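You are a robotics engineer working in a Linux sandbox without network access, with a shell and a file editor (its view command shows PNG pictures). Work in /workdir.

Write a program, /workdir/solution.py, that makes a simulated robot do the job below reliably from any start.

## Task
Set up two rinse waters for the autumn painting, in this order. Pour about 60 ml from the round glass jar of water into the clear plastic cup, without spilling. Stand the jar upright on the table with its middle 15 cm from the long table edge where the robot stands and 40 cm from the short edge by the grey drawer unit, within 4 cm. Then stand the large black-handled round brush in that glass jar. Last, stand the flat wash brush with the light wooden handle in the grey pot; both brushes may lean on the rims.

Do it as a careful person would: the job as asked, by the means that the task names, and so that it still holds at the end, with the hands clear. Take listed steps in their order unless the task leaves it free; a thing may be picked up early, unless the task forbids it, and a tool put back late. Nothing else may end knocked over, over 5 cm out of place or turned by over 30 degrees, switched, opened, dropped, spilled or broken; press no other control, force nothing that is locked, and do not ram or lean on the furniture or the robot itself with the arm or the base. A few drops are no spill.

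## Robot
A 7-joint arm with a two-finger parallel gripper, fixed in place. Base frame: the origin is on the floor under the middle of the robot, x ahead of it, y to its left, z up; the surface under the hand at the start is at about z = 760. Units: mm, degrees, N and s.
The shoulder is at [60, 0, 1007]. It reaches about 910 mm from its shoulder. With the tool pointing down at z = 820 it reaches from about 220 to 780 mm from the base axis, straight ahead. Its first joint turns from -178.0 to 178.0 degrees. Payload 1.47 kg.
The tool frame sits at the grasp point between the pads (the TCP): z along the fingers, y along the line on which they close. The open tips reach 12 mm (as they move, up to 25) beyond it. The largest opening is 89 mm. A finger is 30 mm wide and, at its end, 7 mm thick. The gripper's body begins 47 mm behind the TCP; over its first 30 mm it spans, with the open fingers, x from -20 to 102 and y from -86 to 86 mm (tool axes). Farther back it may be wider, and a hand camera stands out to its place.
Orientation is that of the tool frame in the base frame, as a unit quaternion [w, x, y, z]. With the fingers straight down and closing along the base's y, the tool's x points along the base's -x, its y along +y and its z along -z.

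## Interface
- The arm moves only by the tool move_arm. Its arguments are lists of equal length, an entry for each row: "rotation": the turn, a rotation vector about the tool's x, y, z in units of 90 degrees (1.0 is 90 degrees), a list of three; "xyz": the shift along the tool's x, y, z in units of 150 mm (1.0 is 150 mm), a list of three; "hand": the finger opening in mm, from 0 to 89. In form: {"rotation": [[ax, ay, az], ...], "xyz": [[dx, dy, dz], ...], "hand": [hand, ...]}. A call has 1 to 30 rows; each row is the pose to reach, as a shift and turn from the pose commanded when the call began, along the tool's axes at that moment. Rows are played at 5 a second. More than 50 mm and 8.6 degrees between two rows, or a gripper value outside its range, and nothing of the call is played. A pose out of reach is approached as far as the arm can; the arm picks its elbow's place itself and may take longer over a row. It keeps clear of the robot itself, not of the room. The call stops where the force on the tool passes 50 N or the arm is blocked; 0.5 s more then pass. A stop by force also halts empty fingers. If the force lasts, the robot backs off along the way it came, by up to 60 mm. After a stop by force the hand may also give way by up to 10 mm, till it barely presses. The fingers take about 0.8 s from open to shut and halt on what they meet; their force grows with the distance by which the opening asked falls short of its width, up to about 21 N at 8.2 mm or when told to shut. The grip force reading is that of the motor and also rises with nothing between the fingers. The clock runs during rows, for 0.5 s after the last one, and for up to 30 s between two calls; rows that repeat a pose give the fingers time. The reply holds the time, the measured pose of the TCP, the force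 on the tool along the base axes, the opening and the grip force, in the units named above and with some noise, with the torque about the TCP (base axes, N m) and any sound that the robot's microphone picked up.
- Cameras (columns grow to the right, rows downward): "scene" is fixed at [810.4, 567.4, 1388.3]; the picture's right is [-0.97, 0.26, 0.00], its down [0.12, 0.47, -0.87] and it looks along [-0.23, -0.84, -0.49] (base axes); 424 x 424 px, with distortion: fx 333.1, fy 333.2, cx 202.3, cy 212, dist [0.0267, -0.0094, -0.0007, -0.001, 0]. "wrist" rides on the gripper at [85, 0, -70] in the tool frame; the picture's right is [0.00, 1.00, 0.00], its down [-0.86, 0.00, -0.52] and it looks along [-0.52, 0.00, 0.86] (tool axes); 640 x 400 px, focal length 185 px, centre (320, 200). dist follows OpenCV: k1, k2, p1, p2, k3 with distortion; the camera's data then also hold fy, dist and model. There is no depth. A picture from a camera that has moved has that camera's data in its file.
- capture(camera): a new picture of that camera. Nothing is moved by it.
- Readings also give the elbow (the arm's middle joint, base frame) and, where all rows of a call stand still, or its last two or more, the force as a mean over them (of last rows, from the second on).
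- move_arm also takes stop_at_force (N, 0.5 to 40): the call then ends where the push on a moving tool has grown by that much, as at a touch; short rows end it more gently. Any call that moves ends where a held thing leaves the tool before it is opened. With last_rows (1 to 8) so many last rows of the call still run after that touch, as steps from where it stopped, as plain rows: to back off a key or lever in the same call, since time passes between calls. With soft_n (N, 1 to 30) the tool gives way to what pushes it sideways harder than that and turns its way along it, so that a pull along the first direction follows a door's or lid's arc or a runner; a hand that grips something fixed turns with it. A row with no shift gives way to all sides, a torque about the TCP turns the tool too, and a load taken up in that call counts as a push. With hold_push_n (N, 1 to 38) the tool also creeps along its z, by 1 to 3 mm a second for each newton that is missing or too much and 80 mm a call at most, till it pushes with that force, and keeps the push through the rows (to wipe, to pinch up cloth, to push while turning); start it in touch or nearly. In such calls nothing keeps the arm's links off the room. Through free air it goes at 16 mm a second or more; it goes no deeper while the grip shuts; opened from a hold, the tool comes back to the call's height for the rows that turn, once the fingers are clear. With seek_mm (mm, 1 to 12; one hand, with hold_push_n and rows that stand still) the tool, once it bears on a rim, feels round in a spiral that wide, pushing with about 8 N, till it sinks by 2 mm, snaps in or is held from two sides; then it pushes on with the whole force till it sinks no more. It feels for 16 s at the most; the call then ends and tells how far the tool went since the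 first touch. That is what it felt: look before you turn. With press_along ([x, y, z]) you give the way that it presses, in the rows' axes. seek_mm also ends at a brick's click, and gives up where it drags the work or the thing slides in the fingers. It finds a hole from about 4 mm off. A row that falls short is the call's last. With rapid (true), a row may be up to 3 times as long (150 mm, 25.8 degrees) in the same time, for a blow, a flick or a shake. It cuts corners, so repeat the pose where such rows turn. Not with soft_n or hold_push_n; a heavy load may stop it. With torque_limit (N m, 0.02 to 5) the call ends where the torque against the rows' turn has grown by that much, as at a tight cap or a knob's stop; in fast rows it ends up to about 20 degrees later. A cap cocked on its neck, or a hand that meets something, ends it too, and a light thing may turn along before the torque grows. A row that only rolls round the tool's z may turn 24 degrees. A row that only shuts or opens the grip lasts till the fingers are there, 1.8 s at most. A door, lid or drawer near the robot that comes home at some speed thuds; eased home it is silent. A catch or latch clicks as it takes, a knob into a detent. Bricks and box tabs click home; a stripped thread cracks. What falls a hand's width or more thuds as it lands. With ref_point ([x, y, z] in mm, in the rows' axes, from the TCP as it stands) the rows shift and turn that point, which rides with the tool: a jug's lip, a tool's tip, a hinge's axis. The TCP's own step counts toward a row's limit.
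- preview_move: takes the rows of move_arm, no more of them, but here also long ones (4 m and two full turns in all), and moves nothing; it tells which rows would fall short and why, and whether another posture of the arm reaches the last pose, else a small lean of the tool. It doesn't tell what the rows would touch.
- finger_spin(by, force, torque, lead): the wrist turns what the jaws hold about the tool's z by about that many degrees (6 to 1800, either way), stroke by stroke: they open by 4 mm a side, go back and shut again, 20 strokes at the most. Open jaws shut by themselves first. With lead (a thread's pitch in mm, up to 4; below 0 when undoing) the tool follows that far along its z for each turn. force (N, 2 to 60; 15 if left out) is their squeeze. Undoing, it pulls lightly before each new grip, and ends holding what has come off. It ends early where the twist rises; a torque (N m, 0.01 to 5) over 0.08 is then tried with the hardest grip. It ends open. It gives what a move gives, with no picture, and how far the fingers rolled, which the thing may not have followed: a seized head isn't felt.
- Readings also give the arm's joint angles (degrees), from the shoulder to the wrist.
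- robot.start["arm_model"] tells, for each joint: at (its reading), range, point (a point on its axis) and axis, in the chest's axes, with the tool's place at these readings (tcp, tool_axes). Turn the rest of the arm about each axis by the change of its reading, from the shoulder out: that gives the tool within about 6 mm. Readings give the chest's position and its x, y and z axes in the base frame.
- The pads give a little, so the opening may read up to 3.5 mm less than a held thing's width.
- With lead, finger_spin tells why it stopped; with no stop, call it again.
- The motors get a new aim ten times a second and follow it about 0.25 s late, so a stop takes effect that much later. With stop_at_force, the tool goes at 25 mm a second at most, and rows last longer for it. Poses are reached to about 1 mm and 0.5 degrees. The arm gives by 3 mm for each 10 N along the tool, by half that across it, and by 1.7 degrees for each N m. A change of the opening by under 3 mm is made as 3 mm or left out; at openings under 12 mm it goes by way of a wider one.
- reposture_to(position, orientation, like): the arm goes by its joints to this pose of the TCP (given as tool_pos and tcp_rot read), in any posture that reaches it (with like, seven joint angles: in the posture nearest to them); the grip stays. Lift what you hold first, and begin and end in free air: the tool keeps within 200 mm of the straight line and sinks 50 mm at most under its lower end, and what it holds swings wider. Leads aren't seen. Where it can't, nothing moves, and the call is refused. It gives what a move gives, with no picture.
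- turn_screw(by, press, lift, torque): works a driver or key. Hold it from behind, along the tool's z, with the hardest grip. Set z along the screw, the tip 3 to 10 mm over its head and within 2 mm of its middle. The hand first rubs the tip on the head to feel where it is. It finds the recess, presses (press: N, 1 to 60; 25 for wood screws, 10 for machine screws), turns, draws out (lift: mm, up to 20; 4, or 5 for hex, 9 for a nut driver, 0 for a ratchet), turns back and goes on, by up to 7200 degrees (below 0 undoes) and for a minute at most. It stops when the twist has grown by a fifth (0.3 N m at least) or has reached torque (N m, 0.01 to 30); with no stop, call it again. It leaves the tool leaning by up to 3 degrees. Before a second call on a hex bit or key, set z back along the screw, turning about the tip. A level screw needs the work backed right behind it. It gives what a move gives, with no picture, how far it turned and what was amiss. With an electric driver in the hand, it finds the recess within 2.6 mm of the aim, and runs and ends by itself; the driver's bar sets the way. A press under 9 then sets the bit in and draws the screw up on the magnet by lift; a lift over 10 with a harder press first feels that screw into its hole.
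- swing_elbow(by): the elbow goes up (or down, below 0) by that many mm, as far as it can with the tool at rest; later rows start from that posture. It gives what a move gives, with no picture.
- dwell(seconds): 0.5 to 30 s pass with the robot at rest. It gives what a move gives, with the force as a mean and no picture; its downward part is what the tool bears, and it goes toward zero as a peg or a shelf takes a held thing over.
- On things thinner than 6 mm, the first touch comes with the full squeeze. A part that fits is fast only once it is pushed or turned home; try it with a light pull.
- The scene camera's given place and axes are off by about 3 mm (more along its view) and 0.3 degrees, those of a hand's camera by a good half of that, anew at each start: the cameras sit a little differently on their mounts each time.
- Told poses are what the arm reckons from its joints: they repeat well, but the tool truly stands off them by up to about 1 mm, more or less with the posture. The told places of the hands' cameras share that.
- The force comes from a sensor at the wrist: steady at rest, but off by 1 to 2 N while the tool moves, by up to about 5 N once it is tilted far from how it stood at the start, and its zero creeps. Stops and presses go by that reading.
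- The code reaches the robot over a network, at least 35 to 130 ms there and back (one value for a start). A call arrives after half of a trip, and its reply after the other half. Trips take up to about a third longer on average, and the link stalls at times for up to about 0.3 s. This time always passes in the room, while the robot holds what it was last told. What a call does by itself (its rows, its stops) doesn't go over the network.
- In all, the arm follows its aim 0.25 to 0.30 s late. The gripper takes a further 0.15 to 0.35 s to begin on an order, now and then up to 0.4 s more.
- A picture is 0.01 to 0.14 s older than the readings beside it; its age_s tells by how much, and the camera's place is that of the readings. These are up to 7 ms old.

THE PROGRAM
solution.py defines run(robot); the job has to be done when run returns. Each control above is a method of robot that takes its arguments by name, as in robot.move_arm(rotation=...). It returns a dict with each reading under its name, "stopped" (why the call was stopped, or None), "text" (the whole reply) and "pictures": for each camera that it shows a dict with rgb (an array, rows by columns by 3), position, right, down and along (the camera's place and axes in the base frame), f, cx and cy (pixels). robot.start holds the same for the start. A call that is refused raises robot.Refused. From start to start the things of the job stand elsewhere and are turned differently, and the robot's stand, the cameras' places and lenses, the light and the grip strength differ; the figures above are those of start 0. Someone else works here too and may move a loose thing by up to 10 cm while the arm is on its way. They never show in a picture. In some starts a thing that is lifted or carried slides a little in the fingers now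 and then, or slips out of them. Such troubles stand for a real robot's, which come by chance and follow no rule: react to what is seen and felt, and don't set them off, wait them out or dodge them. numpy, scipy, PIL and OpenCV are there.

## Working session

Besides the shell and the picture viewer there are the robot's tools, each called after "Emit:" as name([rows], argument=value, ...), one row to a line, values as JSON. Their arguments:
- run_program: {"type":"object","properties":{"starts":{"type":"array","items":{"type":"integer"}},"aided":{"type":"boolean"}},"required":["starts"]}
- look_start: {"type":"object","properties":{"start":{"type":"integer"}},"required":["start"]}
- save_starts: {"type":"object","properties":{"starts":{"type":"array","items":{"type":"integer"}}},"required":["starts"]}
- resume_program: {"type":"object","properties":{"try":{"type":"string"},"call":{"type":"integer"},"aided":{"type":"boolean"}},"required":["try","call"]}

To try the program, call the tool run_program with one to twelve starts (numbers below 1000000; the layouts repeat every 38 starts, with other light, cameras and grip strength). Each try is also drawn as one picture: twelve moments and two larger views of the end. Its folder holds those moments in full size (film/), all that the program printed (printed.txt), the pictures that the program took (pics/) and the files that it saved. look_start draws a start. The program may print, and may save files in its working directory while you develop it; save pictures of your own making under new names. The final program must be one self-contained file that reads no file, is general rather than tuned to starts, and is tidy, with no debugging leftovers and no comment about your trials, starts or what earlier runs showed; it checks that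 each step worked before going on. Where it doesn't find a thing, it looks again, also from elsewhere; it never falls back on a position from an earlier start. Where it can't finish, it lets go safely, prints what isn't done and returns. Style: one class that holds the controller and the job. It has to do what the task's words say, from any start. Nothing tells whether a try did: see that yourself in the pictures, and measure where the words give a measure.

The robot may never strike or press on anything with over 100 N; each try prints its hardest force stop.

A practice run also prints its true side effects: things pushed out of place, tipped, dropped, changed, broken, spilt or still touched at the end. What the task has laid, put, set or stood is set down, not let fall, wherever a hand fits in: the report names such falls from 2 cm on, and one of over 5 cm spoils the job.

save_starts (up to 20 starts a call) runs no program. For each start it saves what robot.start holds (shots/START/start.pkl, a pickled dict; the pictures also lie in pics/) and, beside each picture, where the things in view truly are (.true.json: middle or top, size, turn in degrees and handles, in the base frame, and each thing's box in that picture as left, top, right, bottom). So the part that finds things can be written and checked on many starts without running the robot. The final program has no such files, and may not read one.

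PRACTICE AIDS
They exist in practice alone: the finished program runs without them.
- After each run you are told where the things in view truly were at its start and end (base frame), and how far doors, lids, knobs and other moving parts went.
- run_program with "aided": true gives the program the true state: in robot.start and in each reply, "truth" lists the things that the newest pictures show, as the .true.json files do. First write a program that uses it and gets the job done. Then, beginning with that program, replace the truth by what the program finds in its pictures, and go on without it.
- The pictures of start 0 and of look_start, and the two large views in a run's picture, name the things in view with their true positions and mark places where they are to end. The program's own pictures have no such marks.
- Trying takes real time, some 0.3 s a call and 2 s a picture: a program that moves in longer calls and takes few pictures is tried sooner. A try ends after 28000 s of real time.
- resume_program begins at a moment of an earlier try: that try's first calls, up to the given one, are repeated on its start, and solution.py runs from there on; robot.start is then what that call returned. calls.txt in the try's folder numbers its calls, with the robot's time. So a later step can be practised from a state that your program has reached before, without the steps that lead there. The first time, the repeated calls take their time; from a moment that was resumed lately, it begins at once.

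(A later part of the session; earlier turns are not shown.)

```bash
cd /workdir && sed -n 420,860p dev/main.py
```

```text
        if self.stopped:
            raise Setback(f"the arm stopped: {self.stopped}")

    def rise(self, back=0.0):
        """Takes the hand up into free air, first drawing it back by that much, or a load straight up."""
        if self.tool[2, 3] < AIR - 10:
            inward = -level(heading(self.tool[:3, 3] - self.joint_point[1]))
            firsts = [shifted(backed(self.tool, by), (125 if self.load else 20) * UP) for by in (back, back / 2)]
            routes = [[first, shifted(first, max(AIR - first[2, 3], 0) * UP + by * inward)]
                      for first in firsts for by in (0, 60, 150, -80)]
            cost = self.judge(routes, self.joints, self.gap, skip=["jar"] if back else [])[0]
            route = routes[np.argmin(cost + 50 * (np.arange(8) > 3))]
            if back:
                self.move(route[0], step=20)
            self.move(*route)

    # ---------------------------------------------------------------- planning

    def links(self, joints):
        """Tool poses, joint axes and joint points for a stack of joint angles."""
        angle = np.radians(joints - self.joint_zero)
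        turn, shift = np.tile(np.eye(3), (len(joints), 1, 1)), np.zeros((len(joints), 3))
        axes, points = [], []
        for i, (axis, point) in enumerate(zip(self.joint_axis, self.joint_point)):
            axes.append(turn @ axis)
            points.append(turn @ point + shift)
            cross = np.cross(np.eye(3), axis)
            turn = turn @ (np.eye(3) + np.sin(angle[:, i, None, None]) * cross
                           + (1 - np.cos(angle[:, i, None, None])) * (cross @ cross))
            shift = points[-1] - turn @ point
        tool = np.tile(np.eye(4), (len(joints), 1, 1))
        tool[:, :3, :3], tool[:, :3, 3] = turn, shift
        return tool @ self.tool_zero, np.stack(axes, 1), np.stack(points, 1)

    def solve(self, joints, targets, rounds, damping=4.0):
        """Least joint motion toward the targets, as the arm does it; also gives what is missing."""
        for left in range(rounds, -1, -1):
            tool, axes, points = self.links(joints)
            twist = Rotation.from_matrix(targets[:, :3, :3] @ tool[:, :3, :3].transpose(0, 2, 1)).as_rotvec()
            error = np.hstack([(targets - tool)[:, :3, 3], 200 * twist])
            if not left:
                return joints, np.linalg.norm(error, axis=1)
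            effect = np.concatenate([np.cross(axes, tool[:, None, :3, 3] - points), 200 * axes], 2)
            normal = effect.transpose(0, 2, 1) @ effect + damping ** 2 * np.eye(6)
            step = np.degrees(effect @ np.linalg.solve(normal, error[..., None]))[..., 0]
            joints = joints + step * (25 / np.maximum(np.abs(step).max(1, keepdims=True), 25))

    def slack(self, joints):
        """Least distance of a joint from the ends of its range."""
        return np.minimum(joints - self.joint_range[:, 0], self.joint_range[:, 1] - joints).min(1)

    def clearance(self, joints, opening, load=(), skip=()):
        """Least distance of the arm, the hand and its load from the room and the robot's foot."""
        tool, axes, points = self.links(joints)
        shoulder, elbow, wrist = points[:, 1], points[:, 3], points[:, 4]
        fingers = [ball for side in (-1, 1) for ball in (
            (0, side * (0.34 * opening + 42), -38 - 0.33 * opening, 15),
            (0, side * (opening / 2 + 7), -20 - opening / 8, 11),
            (8, side * (opening / 2 + 6), 1 - opening / 8, 7), (-8, side * (opening / 2 + 6), 1 - opening / 8, 7))]
        balls = np.array([*HAND, *fingers, *load])
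        arm = [(0.35 * shoulder + 0.65 * elbow, 72), (elbow + 35 * axes[:, 3], 60), (elbow - 25 * axes[:, 3], 60),
               (wrist - 290 * axes[:, 4] + 15 * axes[:, 3], 58), (wrist - 235 * axes[:, 4], 48),
               (wrist - 190 * axes[:, 4], 46), (wrist - 150 * axes[:, 4], 44),
               (wrist - 100 * axes[:, 4] - 40 * axes[:, 5], 38), (wrist - 50 * axes[:, 4] - 58 * axes[:, 5], 36),
               (wrist - 52 * axes[:, 5], 42), (wrist + 5 * axes[:, 5], 44),
               ((wrist + tool[:, :3, 3] - 205 * tool[:, :3, 2]) / 2, 42)]
        centres = np.concatenate([np.stack([centre for centre, _ in arm], 1),
                                  balls[:, :3] @ tool[:, :3, :3].transpose(0, 2, 1) + tool[:, None, :3, 3]], 1)
        radii = np.r_[[radius for _, radius in arm], balls[:, 3]]
        x, y, z = np.moveaxis(centres, -1, 0)
        free = np.full(x.shape, 1e3)
        posts = [(*xy, *BULK[name]) for name, xy in self.place.items() if name not in skip]
        if self.corner is not None:
            posts += [(*self.on_table(u, v), radius, top) for u, v, radius, top in DISHES]
            u, v, _ = np.moveaxis((centres - self.corner[:3, 3]) @ self.corner[:3, :3], -1, 0)
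            for u0, u1, v0, v1, z0, z1 in ROOM:
                free = np.minimum(free, np.sqrt((u - np.clip(u, u0, u1)) ** 2 + (v - np.clip(v, v0, v1)) ** 2
                                                + (z - np.clip(z, z0, z1)) ** 2))
        for i, (px, py, radius, top) in enumerate([*COLUMNS, *posts]):
            away = np.hypot(np.maximum(np.hypot(x - px, y - py) - radius, 0), np.maximum(z - top, 0))
            first = 3 if i == 0 else 0
            free[:, first:] = np.minimum(free, away)[:, first:]
        for part in (0.0, 0.35):
            upper_arm = (shoulder + part * (elbow - shoulder))[:, None]
            free[:, 8:] = np.minimum(free, np.linalg.norm(centres - upper_arm, axis=2) - 90)[:, 8:]
        return (free - radii).min(1)

    def judge(self, routes, joints, opening, load=(), skip=()):
        """Follows each route from its joint angles: the costs (over UNFIT: unfit) and the last angles."""
        routes = np.array(routes)
        joints = np.broadcast_to(joints, (len(routes), 7))
        routes = np.concatenate([self.links(joints)[0][:, None], routes], 1)
        room, slack = np.full((2, len(routes)), 1e3)
        least_room = np.minimum(self.clearance(joints, opening, load, skip) - 2, 0)
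        least_slack = np.minimum(self.slack(joints) - 2, 3)
        fault, travel, swerve = np.zeros((3, len(routes)))
        for leg in range(routes.shape[1] - 1):
            a, b = routes[:, leg], routes[:, leg + 1]
            size = np.linalg.norm((b - a)[:, :3] * [250, 250, 250, 1], axis=(1, 2)).max()
            count = int(np.clip(size / 55, 2, 14))
            for targets in np.moveaxis(between(a, b, np.arange(1, count + 1) / count), 1, 0):
                before = joints
                joints, missing = self.solve(joints, targets, 4)
                jump = np.abs(joints - before).max(1)
                travel += jump
                swerve += np.maximum(np.abs(joints - before)[:, ::2].max(1) - 14, 0)
                fault = np.maximum(fault, np.maximum(missing - 1.0, (jump - 40) / 5))
                slack = np.minimum(slack, self.slack(joints))
                room = np.minimum(room, self.clearance(joints, opening, load, skip))
        elbow = self.links(joints)[2][:, 3, 2] - self.joint_point[1, 2]
        cost = (300 / (np.maximum(room, 0) + 4) + 30 * np.exp(-np.maximum(slack, 0) / 10) + travel / 60 + swerve
                + (300 - elbow) / 80 + np.sum((joints[:, ::2] / 110) ** 2, 1) + fault - np.minimum(room, 0)
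                + UNFIT * ((fault > 0) | (room < least_room) | (slack < least_slack)))
        return cost, joints

    def postures(self, targets, count):
        """Various postures that reach the targets: the targets' indices and the joint angles."""
        index = np.repeat(np.arange(len(targets)), count)
        wrist = targets[index, :3, 3] - 250 * targets[index, :3, 2] - self.joint_point[1]
        joints = self.random.uniform([-45, -10, -60, 60, -160, -50, -150], [45, 50, 60, 120, 160, 100, 150],
                                     (len(index), 7))
        joints[:, 0] += heading(wrist.T)
        joints, _ = self.solve(joints, targets[index], 25, 40.0)
        joints, missing = self.solve(joints, targets[index], 10)
        joints = wrapped(joints)
        good = (missing < 1) & (self.slack(joints) > 4)
        return index[good], joints[good]

    def prepare(self, routes, extra, opening, sequel=lambda *_: 0.0, skip=(), load=()):
        """Picks a route and a posture that also suit the sequel, and goes to the route's first pose."""
        routes, count = np.array(routes), len(routes)
        entry, first = self.judge(routes[:, :1], self.joints, self.gap, load)
        index, others = self.postures(routes[:, 0], 8)
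        if len(index):
            swing = [self.clearance(self.joints + part * (others - self.joints), self.gap, load)
                     for part in np.linspace(0, 1, 13)]
            entry = np.r_[entry, 6 + np.abs(others - self.joints).max(1) / 40
                          + 40 * np.exp(-np.maximum(np.min(swing, 0) - 20, -90) / 25)]
        index, first = np.r_[np.arange(count), index], np.r_[first, others]
        cost, last = self.judge(routes[index], first, opening, skip=skip)
        cost += (extra + self.random.uniform(0, 8 * self.tries, count))[index] + entry
        found = []
        for k in np.argsort(cost)[:12]:
            if cost[k] > UNFIT or (len(found) >= 3 and min(found)[0] < cost[k] + 30):
                break
            found.append((cost[k] + sequel(index[k], last[k]), k))
        for total, k in sorted(found):
            if total < UNFIT:
                try:
                    if k < count:
                        self.move(routes[k, 0])
                    else:
                        self.take_posture(routes[index[k], 0], first[k])
                    return index[k]
                except self.robot.Refused:
                    continue
        raise Setback("no clear way was found")

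    # ---------------------------------------------------------------- looking

    def on_table(self, u, v):
        return placed(self.corner, at(np.stack([u, v], -1), 0))[..., :2]

    def covers(self):
        """Convex bodies round the palm, the fingers and what they hold, in the base frame."""
        half, tip = self.gap / 2, 25 - 11 * (self.gap / OPEN) ** 2
        bodies = [grid((-30, 26), (-45, 45), (-47, -75))]
        for side in (-1, 1):
            bodies.append([(x, side * (half + y), tip - z) for x in (-16, 16)
                           for y, z in ((-1, -1), (8, -1), (16, 20), (-1, 50), (16, 50))])
            bodies.append([(x, side * y, z) for x in (-12, 12) for y, z in (
                (half, tip - 40), (half + 22, tip - 42), (half / 1.5 + 58, -55), (40, -75))])
        if self.load == "jar":
            bodies.append(placed(self.held, ring([37, 43], [0, -55])[:, 0].reshape(-1, 3)))
        elif self.load:
            bodies.append(placed(self.held, ring([8, 8], [0, 235])[:, 0].reshape(-1, 3)))
        return [placed(self.tool, body) for body in bodies]

    def look(self):
        """A picture of the hand camera, with the colour of the bare table as its white."""
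        picture = self.robot.capture(camera="wrist")["pictures"]["wrist"]
        picture = develop({**picture, "tool": self.tool, "position": placed(self.tool, self.camera)}, self.covers())
        if self.corner is not None:
            spots = self.on_table(*grid(np.arange(10, 930, 12), np.arange(10, 1200, 12)).T)
            pixels = project(picture, at(spots, TABLE))
            tones = sample(picture["colour"], pixels)[sample(picture["clear"], pixels) > 0.99]
            tones = tones if len(tones) > 50 else picture["colour"].reshape(-1, 3)
            rank = np.argsort(tones.min(1))
            picture["white"] = np.median(tones[rank[len(rank) * 6 // 10:len(rank) * 9 // 10]], 0)
        return picture

    def view(self, xy, distance, steep=80.0, yaw=0.0):
        """Brings the hand camera to look at a spot on the table, from near the given direction."""
        options = [(yaw + turn, steep - flatter, distance + farther, abs(turn) / 6 + flatter / 2 + farther / 6)
                   for turn in (0, -25, 25, -60, 60, -100, 100) for flatter in (0, 15) for farther in (0, 70)]
        routes = []
        for turn, slope, away, _ in options:
            target = pointing((0, 0, 0), turn, slope - 13)
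            eye = at(xy, TABLE + 40) - away * pointing((0, 0, 0), turn, slope)[:3, 2]
            routes.append([shifted(target, eye - target[:3, :3] @ CAMERA)])
        self.rise()
        if self.hand != OPEN:
            self.grip(OPEN)
        self.prepare(routes, np.array(options)[:, 3], OPEN)
        return self.look()

    def fit_camera(self, pictures):
        """Measures where the camera truly sits on the hand, from the open fingers in its pictures."""
        curve = np.concatenate([polyline(FINGER), polyline(FINGER * (1, -1, 1))], 1)

        def score(errors):
            return np.mean([outline(unmasked(picture), placed(picture["tool"], curve - errors[:, None, None]))
                            for picture in pictures], 0)

        error, fit = best_fit(score, grid(*[np.arange(-8, 8.1, 1)] * 3), (0.7, 0.7, 0.7))
        if fit > 0.3:
            self.camera = self.camera + error
            for picture in pictures:
                picture["position"] = placed(picture["tool"], self.camera)

    def fit_corner(self, picture):
        """Finds the long table edge and the short one that meets it; tells whether both were seen."""
        def edge(lines, start, way, side):
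            ways = level(lines[:, 2] + way)[:, None, None]
            curve = at(lines[:, :2], TABLE)[:, None, None] + (start + [[0], [1]])[..., None] * ways
            shown = sample(picture["clear"], project(picture, curve[:, 0])).mean(1)
            steps = [side * contrast(picture, curve, 2, reach) for reach in (1.2, 4, 12)]
            return (steps[0] + np.minimum(steps[1], steps[2])) / 2 / np.maximum(shown, 0.4)

        (x, _, yaw), long_fit = best_fit(lambda lines: edge(lines * (1, 0, 1), np.arange(-700, 600, 20), 90, 1),
                                         grid(np.arange(60.0, 450, 4), [0], np.arange(-15, 15.1, 0.5)), (2, 1, 0.3))

        def corners(along):
            return np.c_[(x, 0) + along * level(yaw + 90)[:2], np.full(len(along), yaw)]

        along, short_fit = best_fit(lambda along: edge(corners(along), np.arange(15, 520, 12), 0, -1),
                                    grid(np.arange(-1100, 0, 2)), (1,))
        found = long_fit > 0.4 and short_fit > 0.33
        if found:
            self.corner = pose(at(corners(along[None])[0, :2], 0), yaw)
        return found

    def spots(self, picture, around, reach, least):
        """Bare table places round a spot, under two pixels apart in the picture, and their spacing."""
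        step = max(1.7 * np.linalg.norm(at(around, TABLE + 60) - picture["position"]) / picture["f"], least)
        spots = around + grid(*[np.arange(-reach, reach + step, step)] * 2)
        u, v = ((spots - self.corner[:2, 3]) @ self.corner[:2, :2]).T
        bare = (u > 0) & (u < 900) & (v > 0)
        for u0, u1, v0, v1, _, _ in ROOM[1:]:
            bare &= np.minimum(np.minimum(u - u0, u1 - u), np.minimum(v - v0, v1 - v)) < 15
        return spots[bare], step

    def find_vessel(self, picture, name, around, reach):
        """Where the vessel stands within reach of a spot, or None."""
        spots, step = self.spots(picture, around, reach, 1.0)
        if len(spots):
            spots = spots[np.argsort(vessel_tint(picture, name, spots), kind="stable")[:9000]]
            spot, fit = best_fit(lambda spots: vessel_score(picture, name, spots), spots, (step / 2, step / 2))
            if fit > 0.3:
                return spot
        return None

    def find_brush(self, picture, name, around, reach, yaws=range(0, 360, 4)):
        """Tip and butt of the brush lying within reach of a spot, or None."""
        handle, _, length = BRUSHES[name]["parts"]
        like = brush_colour(picture, name)
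        spots, step = self.spots(picture, around, reach, 2.8)
        if not len(spots):
            return None
        thick = sample(like, project(picture, at(spots, TABLE + 5)))
        rim = sample(like, project(picture, at(spots, TABLE + 5)[:, None] + ring(13, 0, 12)[0])).mean(1)
        spots = spots[np.argsort(rim - 2 * thick)[:500]]
        shaft = np.linspace(4, handle - 3, 25)

        def lying(places):
            ways = level(places[:, 2])
            return at(places[:, :2], TABLE + 5) - 0.7 * handle * ways, ways

        def rough(places):
            return brush_score(picture, like, name, *lying(places))

        def fine(places):
            butts, ways = lying(places)
            curve = butts[:, None, None] + (shaft + [[0], [1]])[..., None] * ways[:, None, None]
            width = np.interp(shaft / handle, *HANDLE)
            return rough(places) + contrast(picture, curve, 2, 1, width) - contrast(picture, curve, 2, 1, -width)

        index, yaw = grid(np.arange(len(spots)), np.arange(len(yaws))).T
        place, _ = best_fit(rough, np.c_[spots[index], np.array(yaws)[yaw]], (step, step, 1.3))
        along, across, turn = grid(np.arange(-8, 9, 2), np.arange(-3, 3.1, 1), np.arange(-2, 2.1, 0.5)).T
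        nearby = along[:, None] * level(place[2]) + across[:, None] * level(place[2] + 90) + turn[:, None] * UP
        place, _ = best_fit(fine, place + nearby, (1, 1, 0.4))
        if rough(place[None])[0] < 0.62:
            return None
        (butt,), (way,) = lying(place[None])
        self.lying[name] = (butt + length / 2 * way)[:2]
        return np.array([butt + length * way, butt])[:, :2]

    def search(self, name):
        """Looks where the thing was last seen, then at other parts of the table, till it is found."""
        known = self.place.get(name, self.lying.get(name))
        spots = ([] if known is None else [known]) + [self.on_table(*spot) for spot in SEARCH[name]]
        for number, spot in enumerate(spots):
            far = np.linalg.norm(spot) > 680
            picture = self.view(spot, 420 if far else 330 if name in BRUSHES else 380, 62 if far else 80,
                                (0, 50, -50)[(number // 2 + self.tries // 2) % 3])
            found = (self.find_brush if name in BRUSHES else self.find_vessel)(picture, name, spot, 330)
            if found is not None:
                if name not in BRUSHES:
                    self.place[name] = found
                return found
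        raise Setback(f"the {name} was not found")

    def confirm(self, picture, name):
        """Refits a vessel's place from close by; gives its shift, which may only be slight."""
        before = self.place[name]
        for reach in (14, 130):
            seen = self.find_vessel(picture, name, before, reach)
            if seen is not None:
                self.place[name] = seen
                if np.linalg.norm(seen - before) < 15:
                    return at(seen - before, 0)
                break
        raise Setback(f"the {name} is not where it was")

    def survey(self):
        """Finds the table corner, the pot and the cup."""
        pictures = [self.look()]
        for place, yaw in (((400, -150), -15), ((420, -380), 0), ((430, 60), -30), ((330, -300), -60)):
            self.prepare([[pointing(at(place, 1150), yaw + turn, 65)] for turn in (0, -10, 10)], 0, OPEN)
            pictures.append(self.look())
            if self.fit_corner(pictures[-1]):
                break
        else:
            raise Setback("the table corner was not found")
        areas = {name: self.on_table(*SEARCH[name][0]) for name in ("pot", "cup")}
        views = {name: self.view(xy, 380) for name, xy in areas.items()}
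        self.fit_camera([*pictures, *views.values()])
        self.fit_corner(pictures[-1])
        for name, xy in areas.items():
            seen = self.find_vessel(views[name], name, xy, 260)
            self.place[name] = self.search(name) if seen is None else seen

    # ---------------------------------------------------------------- the jar

    def jar_grasps(self, xy):
        """Ways to take the jar from the side: their costs, their routes, and how far to draw it in.

        A route ends with two grips. The first, high on the taper, centres the jar and draws it in
        if it stands far off. The second, by the belly, holds it near its centre of mass."""
        offset = at(xy, 0) - self.joint_point[1]
        turns = (0, -9, 9, -18, 18, 26, 34, 42) if np.linalg.norm(offset[:2]) > 600 else range(-120, 121, 20)
        costs, routes, pulls = [], [], []
        for pitch, height, nearest in ((28, 58, 4.5), (20, 58, 1.0), (12, 58, -1.0), (20, 64, 0.0), (12, 64, -2.0)):
            for turn in turns:
                yaw = heading(offset) + turn
                for short in np.arange(nearest, 17, 2.0):
                    grasp = pointing(at(xy, TABLE + height) - short * level(yaw), yaw, pitch)
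                    wrist = grasp[:3, 3] - 247 * grasp[:3, 2] - self.joint_point[1]
                    along = wrist @ grasp[:3, 2]
                    if np.hypot(along, np.sqrt(wrist @ wrist - along ** 2) - 76) < 647:
                        break
                else:
                    continue
                high = shifted(grasp, (80 - height) * UP)
                hover = shifted(backed(high, 120), 15 * UP)
                for aside in (0, 60):
                    side = -aside * self.corner[:3, 1]
                    costs.append((short - nearest) + abs(pitch - 20) / 4 + 2 * (height - 58)
                                 + min(abs(turn), 45) / 8 + aside / 30)
                    routes.append([shifted(backed(hover, 80), 110 * UP + 2 * side), shifted(hover, side),
                                   shifted(backed(high, 58), 4 * UP), high, grasp])
                    pulls.append((nearest - short) * level(yaw))
        if not routes:
            raise Setback("the jar is out of reach")
        return np.array(costs), routes, pulls

    @staticmethod
    def upright(tool, xy):
        """The pose in the tool frame of the rim of a jar that stands there."""
        return np.linalg.inv(tool) @ pose(at(xy, TABLE + JAR_H), heading(tool[:3, 2]))

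    def see_rim(self, picture, held):
        """The jar's pose in the tool frame, shifted to where the picture shows its rim."""
        jar, picture = self.tool @ held, unmasked(picture)
        rim = placed(jar, ring(33.7, -1.4, 72))
        curve, aside = np.concatenate([rim, rim[:, 24:49]], 1), np.repeat([1.95, -2.4], [72, 25])
        ray = picture["position"] - jar[:3, 3]
        ray /= np.linalg.norm(ray)
        axes = np.array([ray, np.cross(ray, jar[:3, 1]), jar[:3, 1]])
        shift, fit = best_fit(lambda shifts: outline(picture, curve + (shifts @ axes)[:, None, None], aside),
                              grid(np.arange(-16, 11, 1.0), np.arange(-18, 18.1, 0.5), (-1.5, 0, 1.5)), (0.5, 0.3, 0.4))
        return np.linalg.inv(self.tool) @ shifted(jar, shift @ axes) if fit > 0.33 else None

    def see_water(self, picture, held, tilts, heights):
        """The tilt of the near-upright jar and the height of its water that suit the water line, or None."""
        jar, picture = self.tool @ held, unmasked(picture)
        frame = pose(jar[:3, 3], heading(jar[:3, 1]) - 90)
        options = grid(tilts, heights)
        tilt, height = np.radians(options[:, 0]), options[:, 1]
        middles = (height - JAR_H)[:, None] * np.c_[np.sin(tilt), 0 * tilt, np.cos(tilt)]
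        far_sides = ring(jar_bore(height), 0, 72)[:, :, np.r_[0:18, 55:72]] + middles[:, None, None]
        fits = contrast(picture, placed(frame, far_sides), 0)
        return options[np.argmax(fits)] if fits.max() > 0.2 else None

    def take_jar(self):
        """Finds the jar, grips it and lifts it a little."""
        xy = self.search("jar")
        costs, routes, pulls = self.jar_grasps(xy)

        def lifted(k, joints):
            held = self.upright(routes[k][-1], xy + pulls[k][:2])
            last = self.judge([[shifted(routes[k][-1], 35 * UP)]], joints, 80, skip=["jar"])[1][0]
            if self.dosed():
                return self.plan_carry(last, held, self.park_tails(held, [self.on_table(*PARK)]))[0]
            return self.plan_pour(last, held)[0]

        best = self.prepare(routes, costs, OPEN, lifted, ["jar"])
        route, pull = np.array(routes[best]), pulls[best]
        for k, step in enumerate((42, 25, 16), 1):
            self.move(route[k], step=step)
            route = shifted(route, self.confirm(self.look(), "jar"))
        self.move(route[3], step=10)
        self.grip(SHUT)
        centred = 70 < self.gap < 86
        if centred and np.linalg.norm(pull) > 1:
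            self.move(shifted(self.tool, pull), step=5)
            self.place["jar"] = self.place["jar"] + pull[:2]
        self.grip(OPEN)
        if not centred:
            raise Setback("the jar is not between the fingers")
        self.move(route[4], step=10)
        self.grip(SHUT)
        picture, expected = self.look(), self.upright(self.tool, self.place["jar"])
        held = self.see_rim(picture, expected)
        sound = held is not None and apart(held, expected)[0] < 8 and 77 < self.gap < 87.5
        water = self.see_water(picture, held, [0], np.arange(12, 75, 0.2)) if sound else None
        if water is None:
            self.grip(OPEN)
            raise Setback("no water is seen in the jar" if sound else "the jar is not held well")
        self.load, self.held, self.gripped = "jar", held, held
```

```bash
cd /workdir && sed -n 860,1290p dev/main.py
```

```text
        self.load, self.held, self.gripped = "jar", held, held
        self.in_jar = volume(jar_bore, 4, water[1])
        del self.place["jar"]
        self.move(shifted(self.tool, 35 * UP), step=16, smooth=True)

    def jar_slid(self, picture, slack):
        """Whether the rim has moved in the fingers; along the line of sight it is seen less sharply."""
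        seen = self.see_rim(picture, self.held)
        if seen is None:
            return True
        shift, ray = (seen - self.held)[:3, 3], self.camera - self.held[:3, 3]
        return np.linalg.norm(shift - 0.75 * ray * (shift @ ray) / (ray @ ray)) > slack

    def track_jar(self):
        """Follows a slide of the near-upright jar in the fingers; tells whether the hold is still sound."""
        picture = self.look()
        for _ in range(3 if self.jar_slid(picture, 1.0) else 0):
            held = self.see_rim(picture, self.held)
            water = None if held is None else self.see_water(
                picture, held, np.arange(-20, 20, 0.2), [height_in_jar(self.in_jar)])
            if water is None:
                return False
            jar = self.tool @ held
            self.held = np.linalg.inv(self.tool) @ pose(jar[:3, 3], heading(jar[:3, 1]) - 90, water[0])
        shift, turn = apart(self.held, self.gripped)
        return shift < 14 and turn < 11

    def jar_balls(self, held):
        return [(*placed(held, (0, 0, -depth)), radius) for depth, radius in ((18, 42), (52, 45))]

    def plan_carry(self, joints, held, tails, sequel=None, detours=4):
        """The cost of the best tail, its index, and a way to its first pose that keeps the jar upright."""
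        tails, load = np.array(tails), self.jar_balls(held)
        tool = self.links(joints[None])[0][0]
        up = max(CARRY - (tool @ held)[2, 3], 0) * UP
        inward = -level(heading(tool[:3, 3] - self.joint_point[1]))
        lifts = [shifted(tool, up + back * inward - aside * self.corner[:3, 1])
                 for aside, back in ((0, 0), (110, 50), (0, -60))]
        leads, best = [[lift] for lift in lifts], (np.inf, None, None)
        for patience in (35, 50, 70, 100, 200)[:detours + 1]:
            lead_cost, there = self.judge(leads, joints, 84, load, ["jar"])
            lead, tail = np.divmod(np.arange(len(leads) * len(tails)), len(tails))
            cost, there = self.judge(tails[tail, :1], there[lead], 84, load, ["jar", "cup"])
            tail_cost, there = self.judge(tails[tail, 1:], there, OPEN, skip=["jar"])
            cost += lead_cost[lead] + tail_cost
            tried = set()
            for k in np.argsort(cost):
                if cost[k] > min(2 * best[0], UNFIT) or (len(tried) >= 3 and best[0] < 50):
                    break
                if tail[k] not in tried:
                    tried.add(tail[k])
                    total = (cost[k] + min(sequel(there[k]), UNFIT / 2)) / 2 if sequel else cost[k]
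                    if total < best[0]:
                        best = total, tail[k], [*leads[lead[k]], tails[tail[k], 0]]
            if best[0] < patience:
                break
            spots = self.random.uniform([100, 250, -130], [520, 750, 130], (9, 3))
            leads = [[lifts[k % 3], pose(at(self.on_table(u, v), CARRY + 30), heading(self.on_table(u, v)) + turn)
                      @ np.linalg.inv(held)] for k, (u, v, turn) in enumerate(spots)]
        return best

    def plan_pour(self, joints, held):
        """The plan for the way to the cup, with a pouring side from which the jar's place can be reached."""
        parking = self.park_tails(held, [self.on_table(*PARK)])
        return self.plan_carry(joints, held, self.pour_tails(held),
                               lambda joints: self.plan_carry(joints, held, parking, detours=0)[0])

    def carry(self, plan):
        """Carries the jar as planned; gives the index of the plan's tail."""
        _, index, way = plan
        if way is None:
            raise Setback("no clear way was found for the jar")
        for leg, station in enumerate(way):
            if leg and self.judge([way[leg:]], self.joints, 84, self.jar_balls(self.held), ["jar", "cup"])[0] > UNFIT:
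                raise Setback("the arm took another posture than planned")
            self.move(station, step=34, turn=6, smooth=True)
        return index

    def park_tail(self, held, xy, yaw):
        down = pose(at(xy, TABLE + JAR_H), yaw) @ np.linalg.inv(held)
        away = shifted(backed(down, 70), 25 * UP)
        return [shifted(down, (CARRY - TABLE - JAR_H) * UP), down, away, shifted(away, 110 * UP)]

    def park_tails(self, held, spots):
        return [self.park_tail(held, xy, yaw) for xy in spots for yaw in SIDES]

    def room_at(self, spots):
        """Free room between a jar at each of the spots and the other vessels."""
        return np.min([np.linalg.norm(spots - self.place[name], axis=1) - BULK[name][0] - 44
                       for name in ("cup", "pot")], 0)

    def set_jar_down(self, spots):
        """Stands the jar on one of the spots, lets go and draws the hand back."""
        index = self.carry(self.plan_carry(self.joints, self.held, self.park_tails(self.held, spots)))
        xy, yaw = spots[index // len(SIDES)], SIDES[index % len(SIDES)]
        self.track_jar()
        _, down, away, clear = self.park_tail(self.held, xy, yaw)
        self.move(shifted(down, 14 * UP), step=34, turn=6, smooth=True)
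        if not self.feel(shifted(down, -12 * UP), 2.0) or self.tool[2, 3] > down[2, 3] + 12:
            raise Setback("the jar did not come to stand on the table")
        self.place["jar"] = xy
        self.release(OPEN)
        self.move(away, step=20)
        self.move(clear)

    def set_jar_aside(self):
        """Stands the jar on a free part of the table, away from its final place."""
        spots = self.on_table(*grid((110, 150, 190), np.arange(250, 800, 30)).T)
        off_goal = np.linalg.norm(spots - self.on_table(*PARK), axis=1)
        merit = np.minimum(self.room_at(spots), 110) - off_goal / 20 - UNFIT * (off_goal < 70)
        self.set_jar_down(spots[np.argsort(self.random.uniform(0, 15 + 10 * self.tries, len(spots)) - merit)[:5]])

    def park_jar(self):
        """Stands the jar at its place, as far from a crowding vessel as the tolerance lets it."""
        goal = self.on_table(*PARK)
        if "jar" in self.place and np.linalg.norm(self.place["jar"] - goal) < 30:
            return
        if self.load != "jar" or self.tries > 1:
            self.let_go()
            self.take_jar()
        offsets = np.r_[[[0, 0]], 20 * level(np.arange(0, 360, 30))[:, :2]]
        self.set_jar_down([goal + offsets[np.argmax(np.minimum(self.room_at(goal + offsets), 22))]])
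        self.confirm(self.look(), "jar")

    # ---------------------------------------------------------------- pouring

    def pouring(self, held, yaw, tilt, back=0.0):
        """The tool's pose with the jar tilted and its lip over the cup."""
        jar, ahead = pose(yaw=yaw, tilt=tilt), LIP_AHEAD - back
        lip = at(self.place["cup"], TABLE + CUP_H + lip_height(tilt, ahead)) + ahead * level(yaw)
        return shifted(jar, lip - JAR_R * jar[:3, 0]) @ np.linalg.inv(held)

    def pour_tails(self, held):
        return [[shifted(self.pouring(held, yaw, tilt, back), up * UP) for tilt, back, up in (
            (0, 8, 25), (50, 8, 50), (50, 0, 0), (86, 0, 0), (50, 8, 25), (0, 8, 25))] for yaw in SIDES]

    def tilting(self, yaw, start, end, rate):
        count = int(np.ceil(abs(end - start) * 5 / rate))
        return [self.pouring(self.held, yaw, tilt) for tilt in np.linspace(start, end, count + 1)[1:]]

    def water_in_cup(self, picture):
        """How much water the cup holds, seen from above, or None where no water line shows."""
        def score(waters):
            rings = ring(cup_bore(waters[:, 0]), waters[:, 0], 72)
            return contrast(picture, rings + at(waters[:, 1:] + self.place["cup"], TABLE)[:, None, None], 0)

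        offsets = np.arange(-3, 3.1, 1)
        water, fit = best_fit(score, grid(np.arange(4, 70, 2), offsets, offsets), (1, 0.5, 0.5))
        return max(volume(cup_bore, 6.5, water[0]), 0.0) if fit > 0.17 else None

    def dosed(self):
        return self.in_cup > DOSE - 5

    def pour(self, yaw, slack):
        """Pours most of the dose and tops it up as the water line in the cup demands.

        Begins and ends with the jar upright; ends early where the jar slides in the fingers."""
        rest = min(50.0, tilt_that_keeps(self.in_jar) - 12)
        swing = np.linspace(0, rest, 13)
        self.move(*[shifted(self.pouring(self.held, yaw, tilt, 8), (25 + tilt / 2) * UP) for tilt in swing], turn=4.5)
        picture = self.look()
        self.confirm(picture, "cup")
        for _ in range(0 if self.jar_slid(picture, slack) else 5):
            self.move(self.pouring(self.held, yaw, rest, 8), step=12, turn=3)
            picture = self.look()
            self.confirm(picture, "cup")
            seen = self.water_in_cup(picture) or 0.0
            self.in_jar, self.in_cup = self.in_jar + self.in_cup - seen, seen
            if self.dosed() or self.jar_slid(picture, slack):
                break
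            onset = tilt_that_keeps(self.in_jar) + POUR_LAG
            more = tilt_that_keeps(self.in_jar + seen - (DOSE if seen > 20 else FIRST_DOSE)) + POUR_LAG - onset
            end = self.steepest + max(more - TOP_UP_LEAD, 0.3) if self.steepest else onset + more
            if end > min(onset + more + 10, 100):
                raise Setback("no water arrives in the cup")
            self.steepest = end
            self.move(self.pouring(self.held, yaw, rest), step=6)
            self.follow(self.tilting(yaw, rest, end, 10) + [self.pouring(self.held, yaw, end)] * 6
                        + self.tilting(yaw, end, rest, 35))
        self.move(*[shifted(self.pouring(self.held, yaw, tilt, 8), 25 * UP) for tilt in swing[::-1]], step=12, turn=4.5)

    def fill_cup(self):
        if self.load != "jar":
            self.take_jar()
        yaw = SIDES[self.carry(self.plan_pour(self.joints, self.held))]
        for slack in (1.3, 1.5, 1.8, 2.5, 3.5):
            if not self.track_jar():
                self.set_jar_aside()
                raise Setback("the jar slid too far in the fingers")
            self.pour(yaw, slack)
            if self.dosed():
                return
        raise Setback("the cup does not fill")

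    def right_jar(self):
        """Takes the held jar up to the carrying height and turns it upright."""
        jar = self.tool @ self.held
        up = max(CARRY - jar[2, 3], 0) * UP
        straight = pose(jar[:3, 3] + up, heading(jar[:3, 1]) - 90) @ np.linalg.inv(self.held)
        self.move(shifted(self.tool, up / 2), straight, step=20, turn=4)

    # ---------------------------------------------------------------- the brushes

    def brush_grasps(self, name, tip, butt):
        """Ways to pick up a lying brush: costs, routes, and the brush's pose in the tool frame.

        A brush's frame sits at the end that goes down into the vessel, with z along the brush."""
        costs, routes, holds = [], [], []
        ends = (tip, butt) if BRUSHES[name]["bristles down"] else (butt, tip)
        for penalty, (low, high) in ((0, ends), (60, ends[::-1])):
            brush = pose(at(low, TABLE + 6), heading(high - low), 90)
            for lean, cant in grid(np.add((0, 6, 14, 25), BRUSHES[name]["lean"]), (0, -7, 7, -14, 14, -22, 22)):
                sin, cos = np.sin(np.radians(lean)), np.cos(np.radians(lean))
                hold = pose((0, 0, BRUSHES[name]["grip"]), cant, 90 + lean)
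                hold = backed(hold, (25 * cos + 15 * sin - 5.5) / cos + abs(cant) / 5)
                grasp = brush @ hold
                inward = -level(heading(grasp[:3, 3] - self.joint_point[1]))
                far = np.clip(np.linalg.norm(grasp[:2, 3]) - 600, 0, 140)
                costs.append(penalty + 1.3 * lean + abs(cant) + cant ** 2 / 6)
                routes.append([shifted(grasp, 270 * UP + far * inward),
                               shifted(backed(grasp, 60), 65 * UP + far / 5 * inward), backed(grasp, 30), grasp])
                holds.append(np.linalg.inv(hold))
        return np.array(costs), routes, holds

    def take_brush(self, name):
        """Finds the brush, feels for the table with the fingers on both sides of it, and lifts it."""
        ends, narrow = self.search(name), BRUSHES[name]["opening"]
        costs, routes, holds = self.brush_grasps(name, *ends)
        self.rise()
        self.grip(narrow)
        best = self.prepare(routes, costs, narrow)
        for k in (1, 2):
            self.move(routes[best][k])
            yaws = heading(ends[0] - ends[1]) + np.arange(-20, 21, 2)
            seen = self.find_brush(self.look(), name, ends.mean(0), 150, yaws)
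            if seen is None or np.linalg.norm(seen - ends, axis=1).max() > 15:
                raise Setback(f"the {name} is not where it was")
            ends = seen
            routes = self.brush_grasps(name, *ends)[1]
        grasp = routes[best][3]
        self.move(backed(grasp, 12), step=15)
        for opening in (14, SHUT):
            self.feel(backed(grasp, -9), 3.0)
            if opening == SHUT and self.tool[2, 3] > grasp[2, 3] + 5:
                raise Setback(f"the fingers did not get down beside the {name}")
            self.grip(opening)
        if not 4 < self.gap < 14:
            raise Setback(f"the {name} is not in the fingers")
        brush = grasp @ holds[best]
        self.load, self.held = name, np.linalg.inv(self.tool) @ brush
        self.butt_down = np.linalg.norm(brush[:2, 3] - ends[1]) < 20
        lifts = [shifted(routes[best][2::-1], along * brush[:3, 2]) for along in (0, 30, -30)]
        lift = lifts[np.argmin(self.judge(lifts, self.joints, self.gap, self.brush_balls())[0] + (0, 3, 3))]
        self.way_back = [*lift[::-1], grasp]
        self.move(*lift, step=30)

    def brush_balls(self):
        return [(*placed(self.held, (0, 0, along)), 7) for along in (0, 45, 90, BRUSHES[self.load]["parts"][2])]

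    def brush_turned(self, picture, slack):
        """Whether the held brush has turned or slid between the pads; if so, its new pose is taken up."""
        grip, parts, picture = BRUSHES[self.load]["grip"], BRUSHES[self.load]["parts"], unmasked(picture)
        pinch = placed(self.held, (0, 0, grip))

        def along(from_butt):
            return (from_butt if self.butt_down else parts[2] - from_butt) - grip

        shaft = np.linspace(4, parts[0] - 3, 40)
        shaft = shaft[along(shaft) < -20] + [[0], [1]]
        width = np.interp(shaft / parts[0], *HANDLE)
        sides = np.concatenate([np.stack([0 * shaft, side * width, along(shaft)], -1) for side in (-1, 1)], 1)
        joins = np.concatenate([polyline([(-radius, y, along(end)) for y in (-2.4, 2.4)], 3)
                                for end, radius in zip((0, *parts), (1, 4.7, 4, 2))], 1)

        def score(holds):
            turns = Rotation.from_euler("y", -90 - holds[:, :1], degrees=True).as_matrix().transpose(0, 2, 1)
            side, join = (placed(self.tool, curve @ turns[:, None] + holds[:, None, None, 1:])
                          for curve in (sides, joins))
            shown = sample(picture["clear"], project(picture, side[:, 0])).mean(1)
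            return (outline(picture, side) / np.maximum(shown, 0.5) + 0.4 * outline(picture, join)
                    - ((holds[:, 3] - pinch[2]) / 25) ** 2 - np.linalg.norm(holds[:, 1:] - pinch, axis=1) / 150)

        holds = grid(np.arange(-12, 70, 1.2), pinch[0] + np.arange(-10, 21), (-0.7, 0, 0.7), pinch[2] + np.r_[-2, 1])
        (slant, x, _, z), fit = best_fit(score, holds, (0.6, 0.5, 0.3, 1))
        seen = pose((x, 0, z), 0, -90 - slant) @ pose((0, 0, -grip))
        turned = fit > 0.5 and apart(seen, self.held)[0] > slack
        if turned:
            self.held = seen
        return turned

    def stand_route(self, vessel, yaw):
        """The way to put the held brush into the vessel so that it leans toward that heading.

        It starts with the brush far aslant, so that the camera sees the vessel beside it."""
        floor, foot, lean = SEATS[vessel]
        middle = at(self.place[vessel], TABLE + floor)

        def brush(out, up, tilt):
            return pose(middle - out * level(yaw) + up * UP, yaw, tilt) @ np.linalg.inv(self.held)

        seated = brush(foot, 0, lean)
        over = brush(-4, BULK[vessel][1] + 22 - middle[2], lean - 10)
        outlook = shifted(brush(165, BULK[vessel][1] + 75 - middle[2], 62), 75 * level(yaw + 90))
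        return [outlook, over, brush(foot / 2, 40, lean - 8),
                shifted(seated, 9 * pose(yaw=yaw, tilt=lean)[:3, 2]), seated, shifted(backed(seated, 45), 15 * UP)]

    def within_rim(self, picture, vessel, yaw):
        """Whether the vessel's rim is seen on both sides of the brush that is held into it."""
        rim = ring(JAR_R + 0.6, JAR_H - 1.4, 72) if vessel == "jar" else ring(POT_R + 1, POT_H - 1, 72)
        shifts = at(grid(*[np.arange(-7, 7.1, 0.35)] * 2), 0)[:, None, None]
        sides = [placed(pose(at(self.place[vessel], TABLE), yaw), rim[:, side] + shifts)
                 for side in (slice(11, 21), slice(52, 62))]
        return min(outline(picture, side).max() for side in sides) > 0.37

    def brush_stands(self, name):
        """Whether the brush is seen leaning in its vessel, either end down."""
        vessel, length = BRUSHES[name]["vessel"], BRUSHES[name]["parts"][2]
        floor, foot, lean = SEATS[vessel]
        for yaw in (0, 60, -60):
            picture = self.view(self.place[vessel], 400, 85, yaw)
            self.confirm(picture, vessel)
            like = brush_colour(picture, name)

            def score(leans):
                sides = level(leans[:, 0])
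                ways = sides * np.sin(np.radians(leans[:, 1:2])) + UP * np.cos(np.radians(leans[:, 1:2]))
                feet = (at(self.place[vessel], TABLE + floor - 4) - (foot + 5) * sides
                        + leans[:, 2:] * level(leans[:, 0] + 90))
                return np.maximum(brush_score(picture, like, name, feet, ways),
                                  brush_score(picture, like, name, feet + length * ways, -ways))

            leans = grid(np.arange(0, 360, 2), lean + np.arange(-6, 13, 3), np.arange(-18, 19, 3))
            if best_fit(score, leans, (1, 1, 1))[1] > 0.5:
                return True
        return False

    def stand_brush(self, name):
        """Lowers the brush into its vessel till it rests on the floor by the rim, and lets go."""
        vessel = BRUSHES[name]["vessel"]
        if self.load != name:
            by_vessel = name in self.lying and np.linalg.norm(self.lying[name] - self.place[vessel]) < 100
            if by_vessel and self.brush_stands(name):
                return
            self.take_brush(name)
        headings = range(-180, 180, 15)
        for _ in range(3):
            routes = [self.stand_route(vessel, yaw) for yaw in headings]
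            yaw = headings[self.prepare(routes, 0, 30, load=self.brush_balls())]
            picture = self.look()
            self.confirm(picture, vessel)
            if not self.brush_turned(picture, 11):
                break
        route = self.stand_route(vessel, yaw)
        self.move(route[1], step=25, turn=6)
        if self.brush_turned(self.look(), 16 + 2 * self.tries):
            raise Setback(f"the {name} turned in the fingers")
        self.move(*route[2:4], step=20, turn=4)
        picture = self.look()
        if self.tries < 4 and (self.brush_turned(picture, 30) or not self.within_rim(picture, vessel, yaw)):
            raise Setback(f"the {name} is not seen inside the {vessel}")
        self.feel(between(route[3], route[4], [1.8])[0], 1.2)
        self.release(32)
        self.lying[name] = self.place[vessel]
        self.move(route[5], step=15)
        if not self.brush_stands(name):
            raise Setback(f"the {name} is not seen standing in the {vessel}")

    def lay_brush_back(self):
        self.prepare([self.way_back[:3]], 0, self.gap, load=self.brush_balls())
        self.move(*self.way_back[1:3], step=25)
        self.feel(backed(self.way_back[3], -9), 3.0)
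        self.release(BRUSHES[self.load]["opening"])
        self.move(*self.way_back[2::-1], step=30)

    # ---------------------------------------------------------------- the job

    def recover(self):
        """Gets the hand, and what it holds, back into free air."""
        if self.load == "jar":
            self.right_jar()
        elif self.load:
            self.rise()
        else:
            if self.hand == SHUT:
                self.grip(OPEN if self.gap > 40 else NARROW)
            self.rise(60)

    def attempt(self, *steps, tries=6):
        """Runs the steps, starting over after a setback; tells whether they worked."""
        for number in range(tries):
            self.tries = number
            try:
                if number:
                    self.recover()
                for step in steps:
                    step()
                return True
            except (Setback, self.robot.Refused) as setback:
                print("Setback:", setback)
        return False

    def let_go(self):
        if self.load == "jar":
            self.set_jar_aside()
        elif self.load:
            self.lay_brush_back()

    def run(self):
        steps = [("find the table, the cup and the pot", self.survey),
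                 ("pour about 60 ml into the cup", self.fill_cup),
                 ("stand the jar at its place", self.park_jar),
                 ("stand the round brush in the jar", self.park_jar, lambda: self.stand_brush("round brush")),
                 ("stand the flat brush in the pot", lambda: self.stand_brush("flat brush"))]
        while steps and self.attempt(*steps[0][1:]):
            steps.pop(0)
        if steps:
            self.attempt(self.recover, self.let_go, self.recover, tries=3)
            print("Not done:", "; ".join(step[0] for step in steps))
        else:
            print(f"Done, with about {self.in_cup:.0f} ml in the cup.")


def run(robot):
    RinseWaters(robot).run()
```

```bash
cd /workdir && cat dev/aided.py && cat dev/t16.py && cat dev/t15.py && cat dev/replay.py && ls runs
```

```text
import numpy as np, pickle, os, sys, time, traceback
import main
from main import *
np.set_printoptions(precision=1,suppress=True,linewidth=170)
NAMES={'jar':'glass water jar','cup':'clear plastic cup','pot':'grey brush pot','round brush':'large round brush','flat brush':'flat wash brush'}
class Spy:
    def __init__(s,robot):
        s._r=robot; s.start=robot.start; s.Refused=robot.Refused; s.truth={}; s.log=[]; s.eat(robot.start); s.owner=None; s.n=0; s.t=0; s.reply=robot.start; s.calls=[]
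    def eat(s,r):
        for t in r.get('truth') or []: s.truth[t['name']]=t
    def __getattr__(s,name):
        def f(**kw):
            r=getattr(s._r,name)(**kw); s.eat(r); s.n+=1
            o=s.owner
            fr=sys._getframe(1); tag=[]
            while fr and len(tag)<7:
                if fr.f_code.co_filename.endswith('main.py'): tag.append(fr.f_code.co_name)
                fr=fr.f_back
            if name=='capture':
                pic=r['pictures'].get(kw['camera'])
                if pic: s.log.append(dict(n=s.n,cam=kw['camera'],tag=tag,pic=pic,tool=o.tool.copy(),gap=o.gap,hand=o.hand,reply={k:v for k,v in s.reply.items() if k not in('pictures','truth')},truth={k:dict(s.truth[v]) for k,v in NAMES.items() if v in s.truth},all=dict(s.truth),fresh=[t['name'] for t in r.get('truth') or []],table=s.truth.get('painting table front'),
                    state=dict(camera=o.camera,in_jar=o.in_jar,corner=o.corner,place=dict(o.place),load=o.load,held=o.held,gripped=o.gripped)))
            else:
                s.reply=r; s.t=r['t']; s.calls.append((s.n,tag,{k:v for k,v in r.items() if k not in('pictures','truth')},name,kw))
                if r.get('stopped') and 'as much as was asked' not in r['stopped']: print('  !! call',s.n,tag[:4],r['stopped'])
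            if r.get('sound'): print('  sound',s.n,r['sound'])
            return r
        return f
FITS=[]
_bf=main.best_fit
def bf(*a):
    r=_bf(*a); FITS.append(r[1]); return r
main.best_fit=bf
class Watched(RinseWaters):
    """the real program; prints how its findings compare with the truth"""
    def say(s,*a): print(*[round(float(x),1) if isinstance(x,(float,np.floating)) else x for x in a],end='; ',flush=True)
    def true(s,name): return s.robot.truth.get(NAMES[name])
    def fit_corner(s,p):
        ok=super().fit_corner(p); T=s.robot.truth.get('painting table front')
        if not ok: s.say('NO corner',np.round(FITS[-2:],2).tolist())
        elif T and (s.camera!=CAMERA).any(): s.say('corner',s.corner[:2,3]-(T['top'][0]-135,T['top'][1]-885),'%.1f'%heading(s.corner[:3,0]),'%.2f %.2f'%tuple(FITS[-2:]))
        return ok
    def fit_camera(s,p): super().fit_camera(p); s.say('cam',s.camera-CAMERA,'%.2f'%FITS[-1])
    def find_vessel(s,p,name,around,reach):
        r=super().find_vessel(p,name,around,reach); t=s.true(name)
        e=None if r is None else np.linalg.norm(r-t['centre'][:2]) if t else -1
        if r is None or e>3 or FITS[-1]<.42 or reach>200 or s.load in BRUSHES: s.say(name,'#%d'%(len(s.robot.log)-1),e,'%.2f'%FITS[-1])
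        return r
    def find_brush(s,p,name,*a):
        r=super().find_brush(p,name,*a); t=s.true(name)
        if r is not None and t:
            d=r.mean(0)-t['centre'][:2]; w=level(t['yaw'])[:2]
            s.say(name[:5],'#%d'%(len(s.robot.log)-1),np.array([d@w,d@w[::-1]*(1) if 0 else d[1]*w[0]-d[0]*w[1],wrapped(heading(r[0]-r[1])-t['yaw'])]),'%.2f'%FITS[-2])
        else: s.say(name[:5],'#%d'%(len(s.robot.log)-1),r is not None,'%.2f'%FITS[-2])
        return r
    def take_jar(s): super().take_jar(); s.say('\nin jar',s.in_jar,'pitch %.0f'%np.degrees(np.arcsin(-s.tool[2,2])),'g%.1f'%s.gap)
    def water_in_cup(s,p): r=super().water_in_cup(p); s.say('IN CUP',r,'%.2f'%FITS[-1],'after',s.steepest); return r
    def jar_slid(s,p,k):
        r=super().jar_slid(p,k)
        if r: s.say('SLID #%d g%.1f'%(len(s.robot.log)-1,s.gap),'%.2f'%FITS[-1])
        return r
    def track_jar(s):
        r=super().track_jar(); t=s.true('jar'); J=s.tool@s.held; d=apart(s.held,s.gripped)
        if d[0]>0 or not r or FITS[-1]<.45: s.say('track',r,'%.1f/%.1f'%d,'tilt %.1f/%s'%(np.degrees(np.arccos(min(J[2,2],1))),t and t['tilt']),'g%.1f'%s.gap,'%.2f'%FITS[-1])
        return r
    def within_rim(s,*a):
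        r=super().within_rim(*a); r or s.say('NOT WITHIN #%d'%(len(s.robot.log)-1)); return r
    def brush_turned(s,p,slack):
        h=s.held; r=super().brush_turned(p,0); d=apart(h,s.held); new=s.held; s.held=h; r=r and d[0]>slack
        if r: s.held=new
        t=s.true(s.load); m=placed(s.tool@s.held,(0,0,BRUSHES[s.load]['parts'][2]/2))
        s.say('%s%.0f/%.2f'%('TURNED ' if r else '',d[0],FITS[-1])+('' if not t or np.linalg.norm(m-t['centre'])<5 else ' OFF %.0f'%np.linalg.norm(m-t['centre']))); return r
    def brush_stands(s,name): r=super().brush_stands(name); s.say('stands',r,'%.2f'%FITS[-1],'\n'); return r
    def carry(s,plan):
        if plan[2] is not None:
            q=s.judge([plan[2]],s.joints,84)[1][0]
        r=super().carry(plan); s.say('carry %.0f'%plan[0],'dq %.0f'%np.abs(q-s.joints).max()); return r
    def take_brush(s,name):
        super().take_brush(name); h=np.linalg.inv(s.held); s.say('lean %.0f cant %.0f g%.1f'%(np.degrees(np.arcsin(-h[2,2])),heading(h[:3,2]),s.gap))
    def attempt(s,*a,**k):
        r=super().attempt(*a,**k); s.say('[n%d t%.0f]'%(s.robot.n,s.robot.t)); return r
class Dump(Watched):
    """the whole job, then empties the cup on the table"""
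    brushes=True
    def stand_brush(s,name):
        if s.brushes: super().stand_brush(name)
    def run(s):
        super().run(); s.tries=0; xy=s.place['cup']; routes=[]
        for yaw in SIDES:
            g=pointing(at(xy,TABLE+72)-4*level(yaw),yaw,25); up=shifted(g,60*UP)
            routes.append([shifted(backed(g,150),160*UP),shifted(backed(g,110),40*UP),backed(g,60),g,up,up@pose(tilt=-60),shifted(up@pose(tilt=-115),40*UP)])
        s.rise(); s.grip(OPEN); r=routes[s.prepare(routes,0,OPEN,skip=['cup'])]
        s.move(*r[1:4],step=25); s.grip(SHUT); s.move(*r[4:],step=25); s.note(s.robot.dwell(seconds=2))
class PourDump(Dump):
    brushes=False
def run(robot,cls=Watched):
    spy=Spy(robot); job=cls(spy); spy.owner=job
    try: job.run()
    except Exception: traceback.print_exc(file=sys.stdout)
    finally:
        if spy.log:
            import cv2
            for e in spy.log: e['pic']=dict(e['pic'],rgb=cv2.imencode('.png',e['pic']['rgb'])[1])
            pickle.dump(spy.log,open('log.pkl','wb')); pickle.dump(spy.calls,open('calls.pkl','wb'))
    return job
from replay import *
import glob,os
def data():
    if os.path.exists('/tmp/jar.pkl'): return pickle.load(open('/tmp/jar.pkl','rb'))
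    D=[]
    for d in sorted(glob.glob('/workdir/runs/01[2-9]_*')):
        if not os.path.exists(d+'/log.pkl') or '015_' in d: continue
        run=os.path.basename(d); L=lg.load(run); g0=None
        for i,e in enumerate(L):
            st=e.get('state') or {}
            if e['tag'][1]=='take_jar' and e['hand']==0: g0=e
            if st.get('load')=='jar' and 'jar' in e['truth']:
                D.append(dict(e,run=run,i=i,gap0=g0['gap'],mid0=placed(np.linalg.inv(g0['tool']),np.array(g0['truth']['jar']['centre'],float))))
    pickle.dump(D,open('/tmp/jar.pkl','wb')); return D
if __name__=='__main__':
  last=None
  for e in data():
    mid=placed(np.linalg.inv(e['tool']),np.array(e['truth']['jar']['centre'],float)); G=e['state']['gripped']
    d=(mid-e['mid0'])@G[:3,:3]
    if last is None or last[0]!=e['run'] or np.abs(d-last[1]).max()>1.8: print(e['run'],e['i'],e['tag'][1],'gap',e['gap0'],e['gap'],'slide fwd/side/up',d,'t%.0f'%e['reply']['t'])
    last=e['run'],d
from replay import *
import cv2
L=lg.load('016_start0'); j=job(Watched); ims=[]
for i in (13,14,16,17,20,22):
    p=at_entry(j,L,i); e=L[i]; t=e['truth']['jar']; k=4
    im=cv2.resize(p['rgb'][:,:,::-1].copy(),None,fx=k,fy=k,interpolation=cv2.INTER_CUBIC)
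    hd=heading(j.tool[:3,2]); sg=1 if i<15 else -1 
    J=pose(t['centre'],hd,sg*t['tilt'])@pose((0,0,48))
    def draw(J,col):
        for q in project(p,placed(J,ring(35.6,-1.4,40)[0]))*k+1.5: cv2.circle(im,tuple(q.round().astype(int)),2,col,-1)
    draw(J,(0,255,0))
    if i>13:
        if i>16: j.held=np.linalg.inv(j.tool)@J
        h=j.see_rim(p,j.held); print(i,FITS[-1],(np.linalg.inv(j.tool)@J)[:3,3],j.held[:3,3],h[:3,3]); draw(j.tool@h,(0,0,255))
    ims.append(im[165*k:345*k,235*k:405*k])
cv2.imwrite('/workdir/m.png',cv2.resize(np.vstack([np.hstack(ims[:3]),np.hstack(ims[3:])]),None,fx=.72,fy=.72,interpolation=cv2.INTER_AREA))
from aided import *
import lg,kin
class Stub:
    Refused=KeyError
    def __init__(s): s.start=kin.load(0); s.truth={}; s.log=[]
    def capture(s,camera): return {'pictures':{'wrist':s.e['pic']}}
def job(cls=Watched): return cls(Stub())
def at_entry(j,L,i,state=True):
    e=L[i]; j.robot.e=e; j.robot.truth=e.get('all') or {**{NAMES[k]:v for k,v in e['truth'].items()},'painting table front':e['table']}; j.robot.log=[0]*(i+1); j.tool=e['tool']; j.gap=e['gap']
    if state and 'state' in e:
        for k,v in e['state'].items(): setattr(j,k,v if k!='place' else dict(v))
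    return j.look()
003_start0
004_start0
005_start21
006_start21
007_start135
007_start173
007_start21
007_start211
007_start59
007_start97
008_start5
009_start0
009_start1
009_start2
009_start7
010_start0
010_start10
010_start2
010_start21
010_start30
010_start34
011_start0
011_start30
011_start7
012_start0
012_start30
012_start34
013_start13
013_start2
013_start30
013_start34
013_start7
014_start22
014_start31
014_start35
015_start0
015_start31
016_start0
016_start11
016_start22
016_start27
016_start31
```

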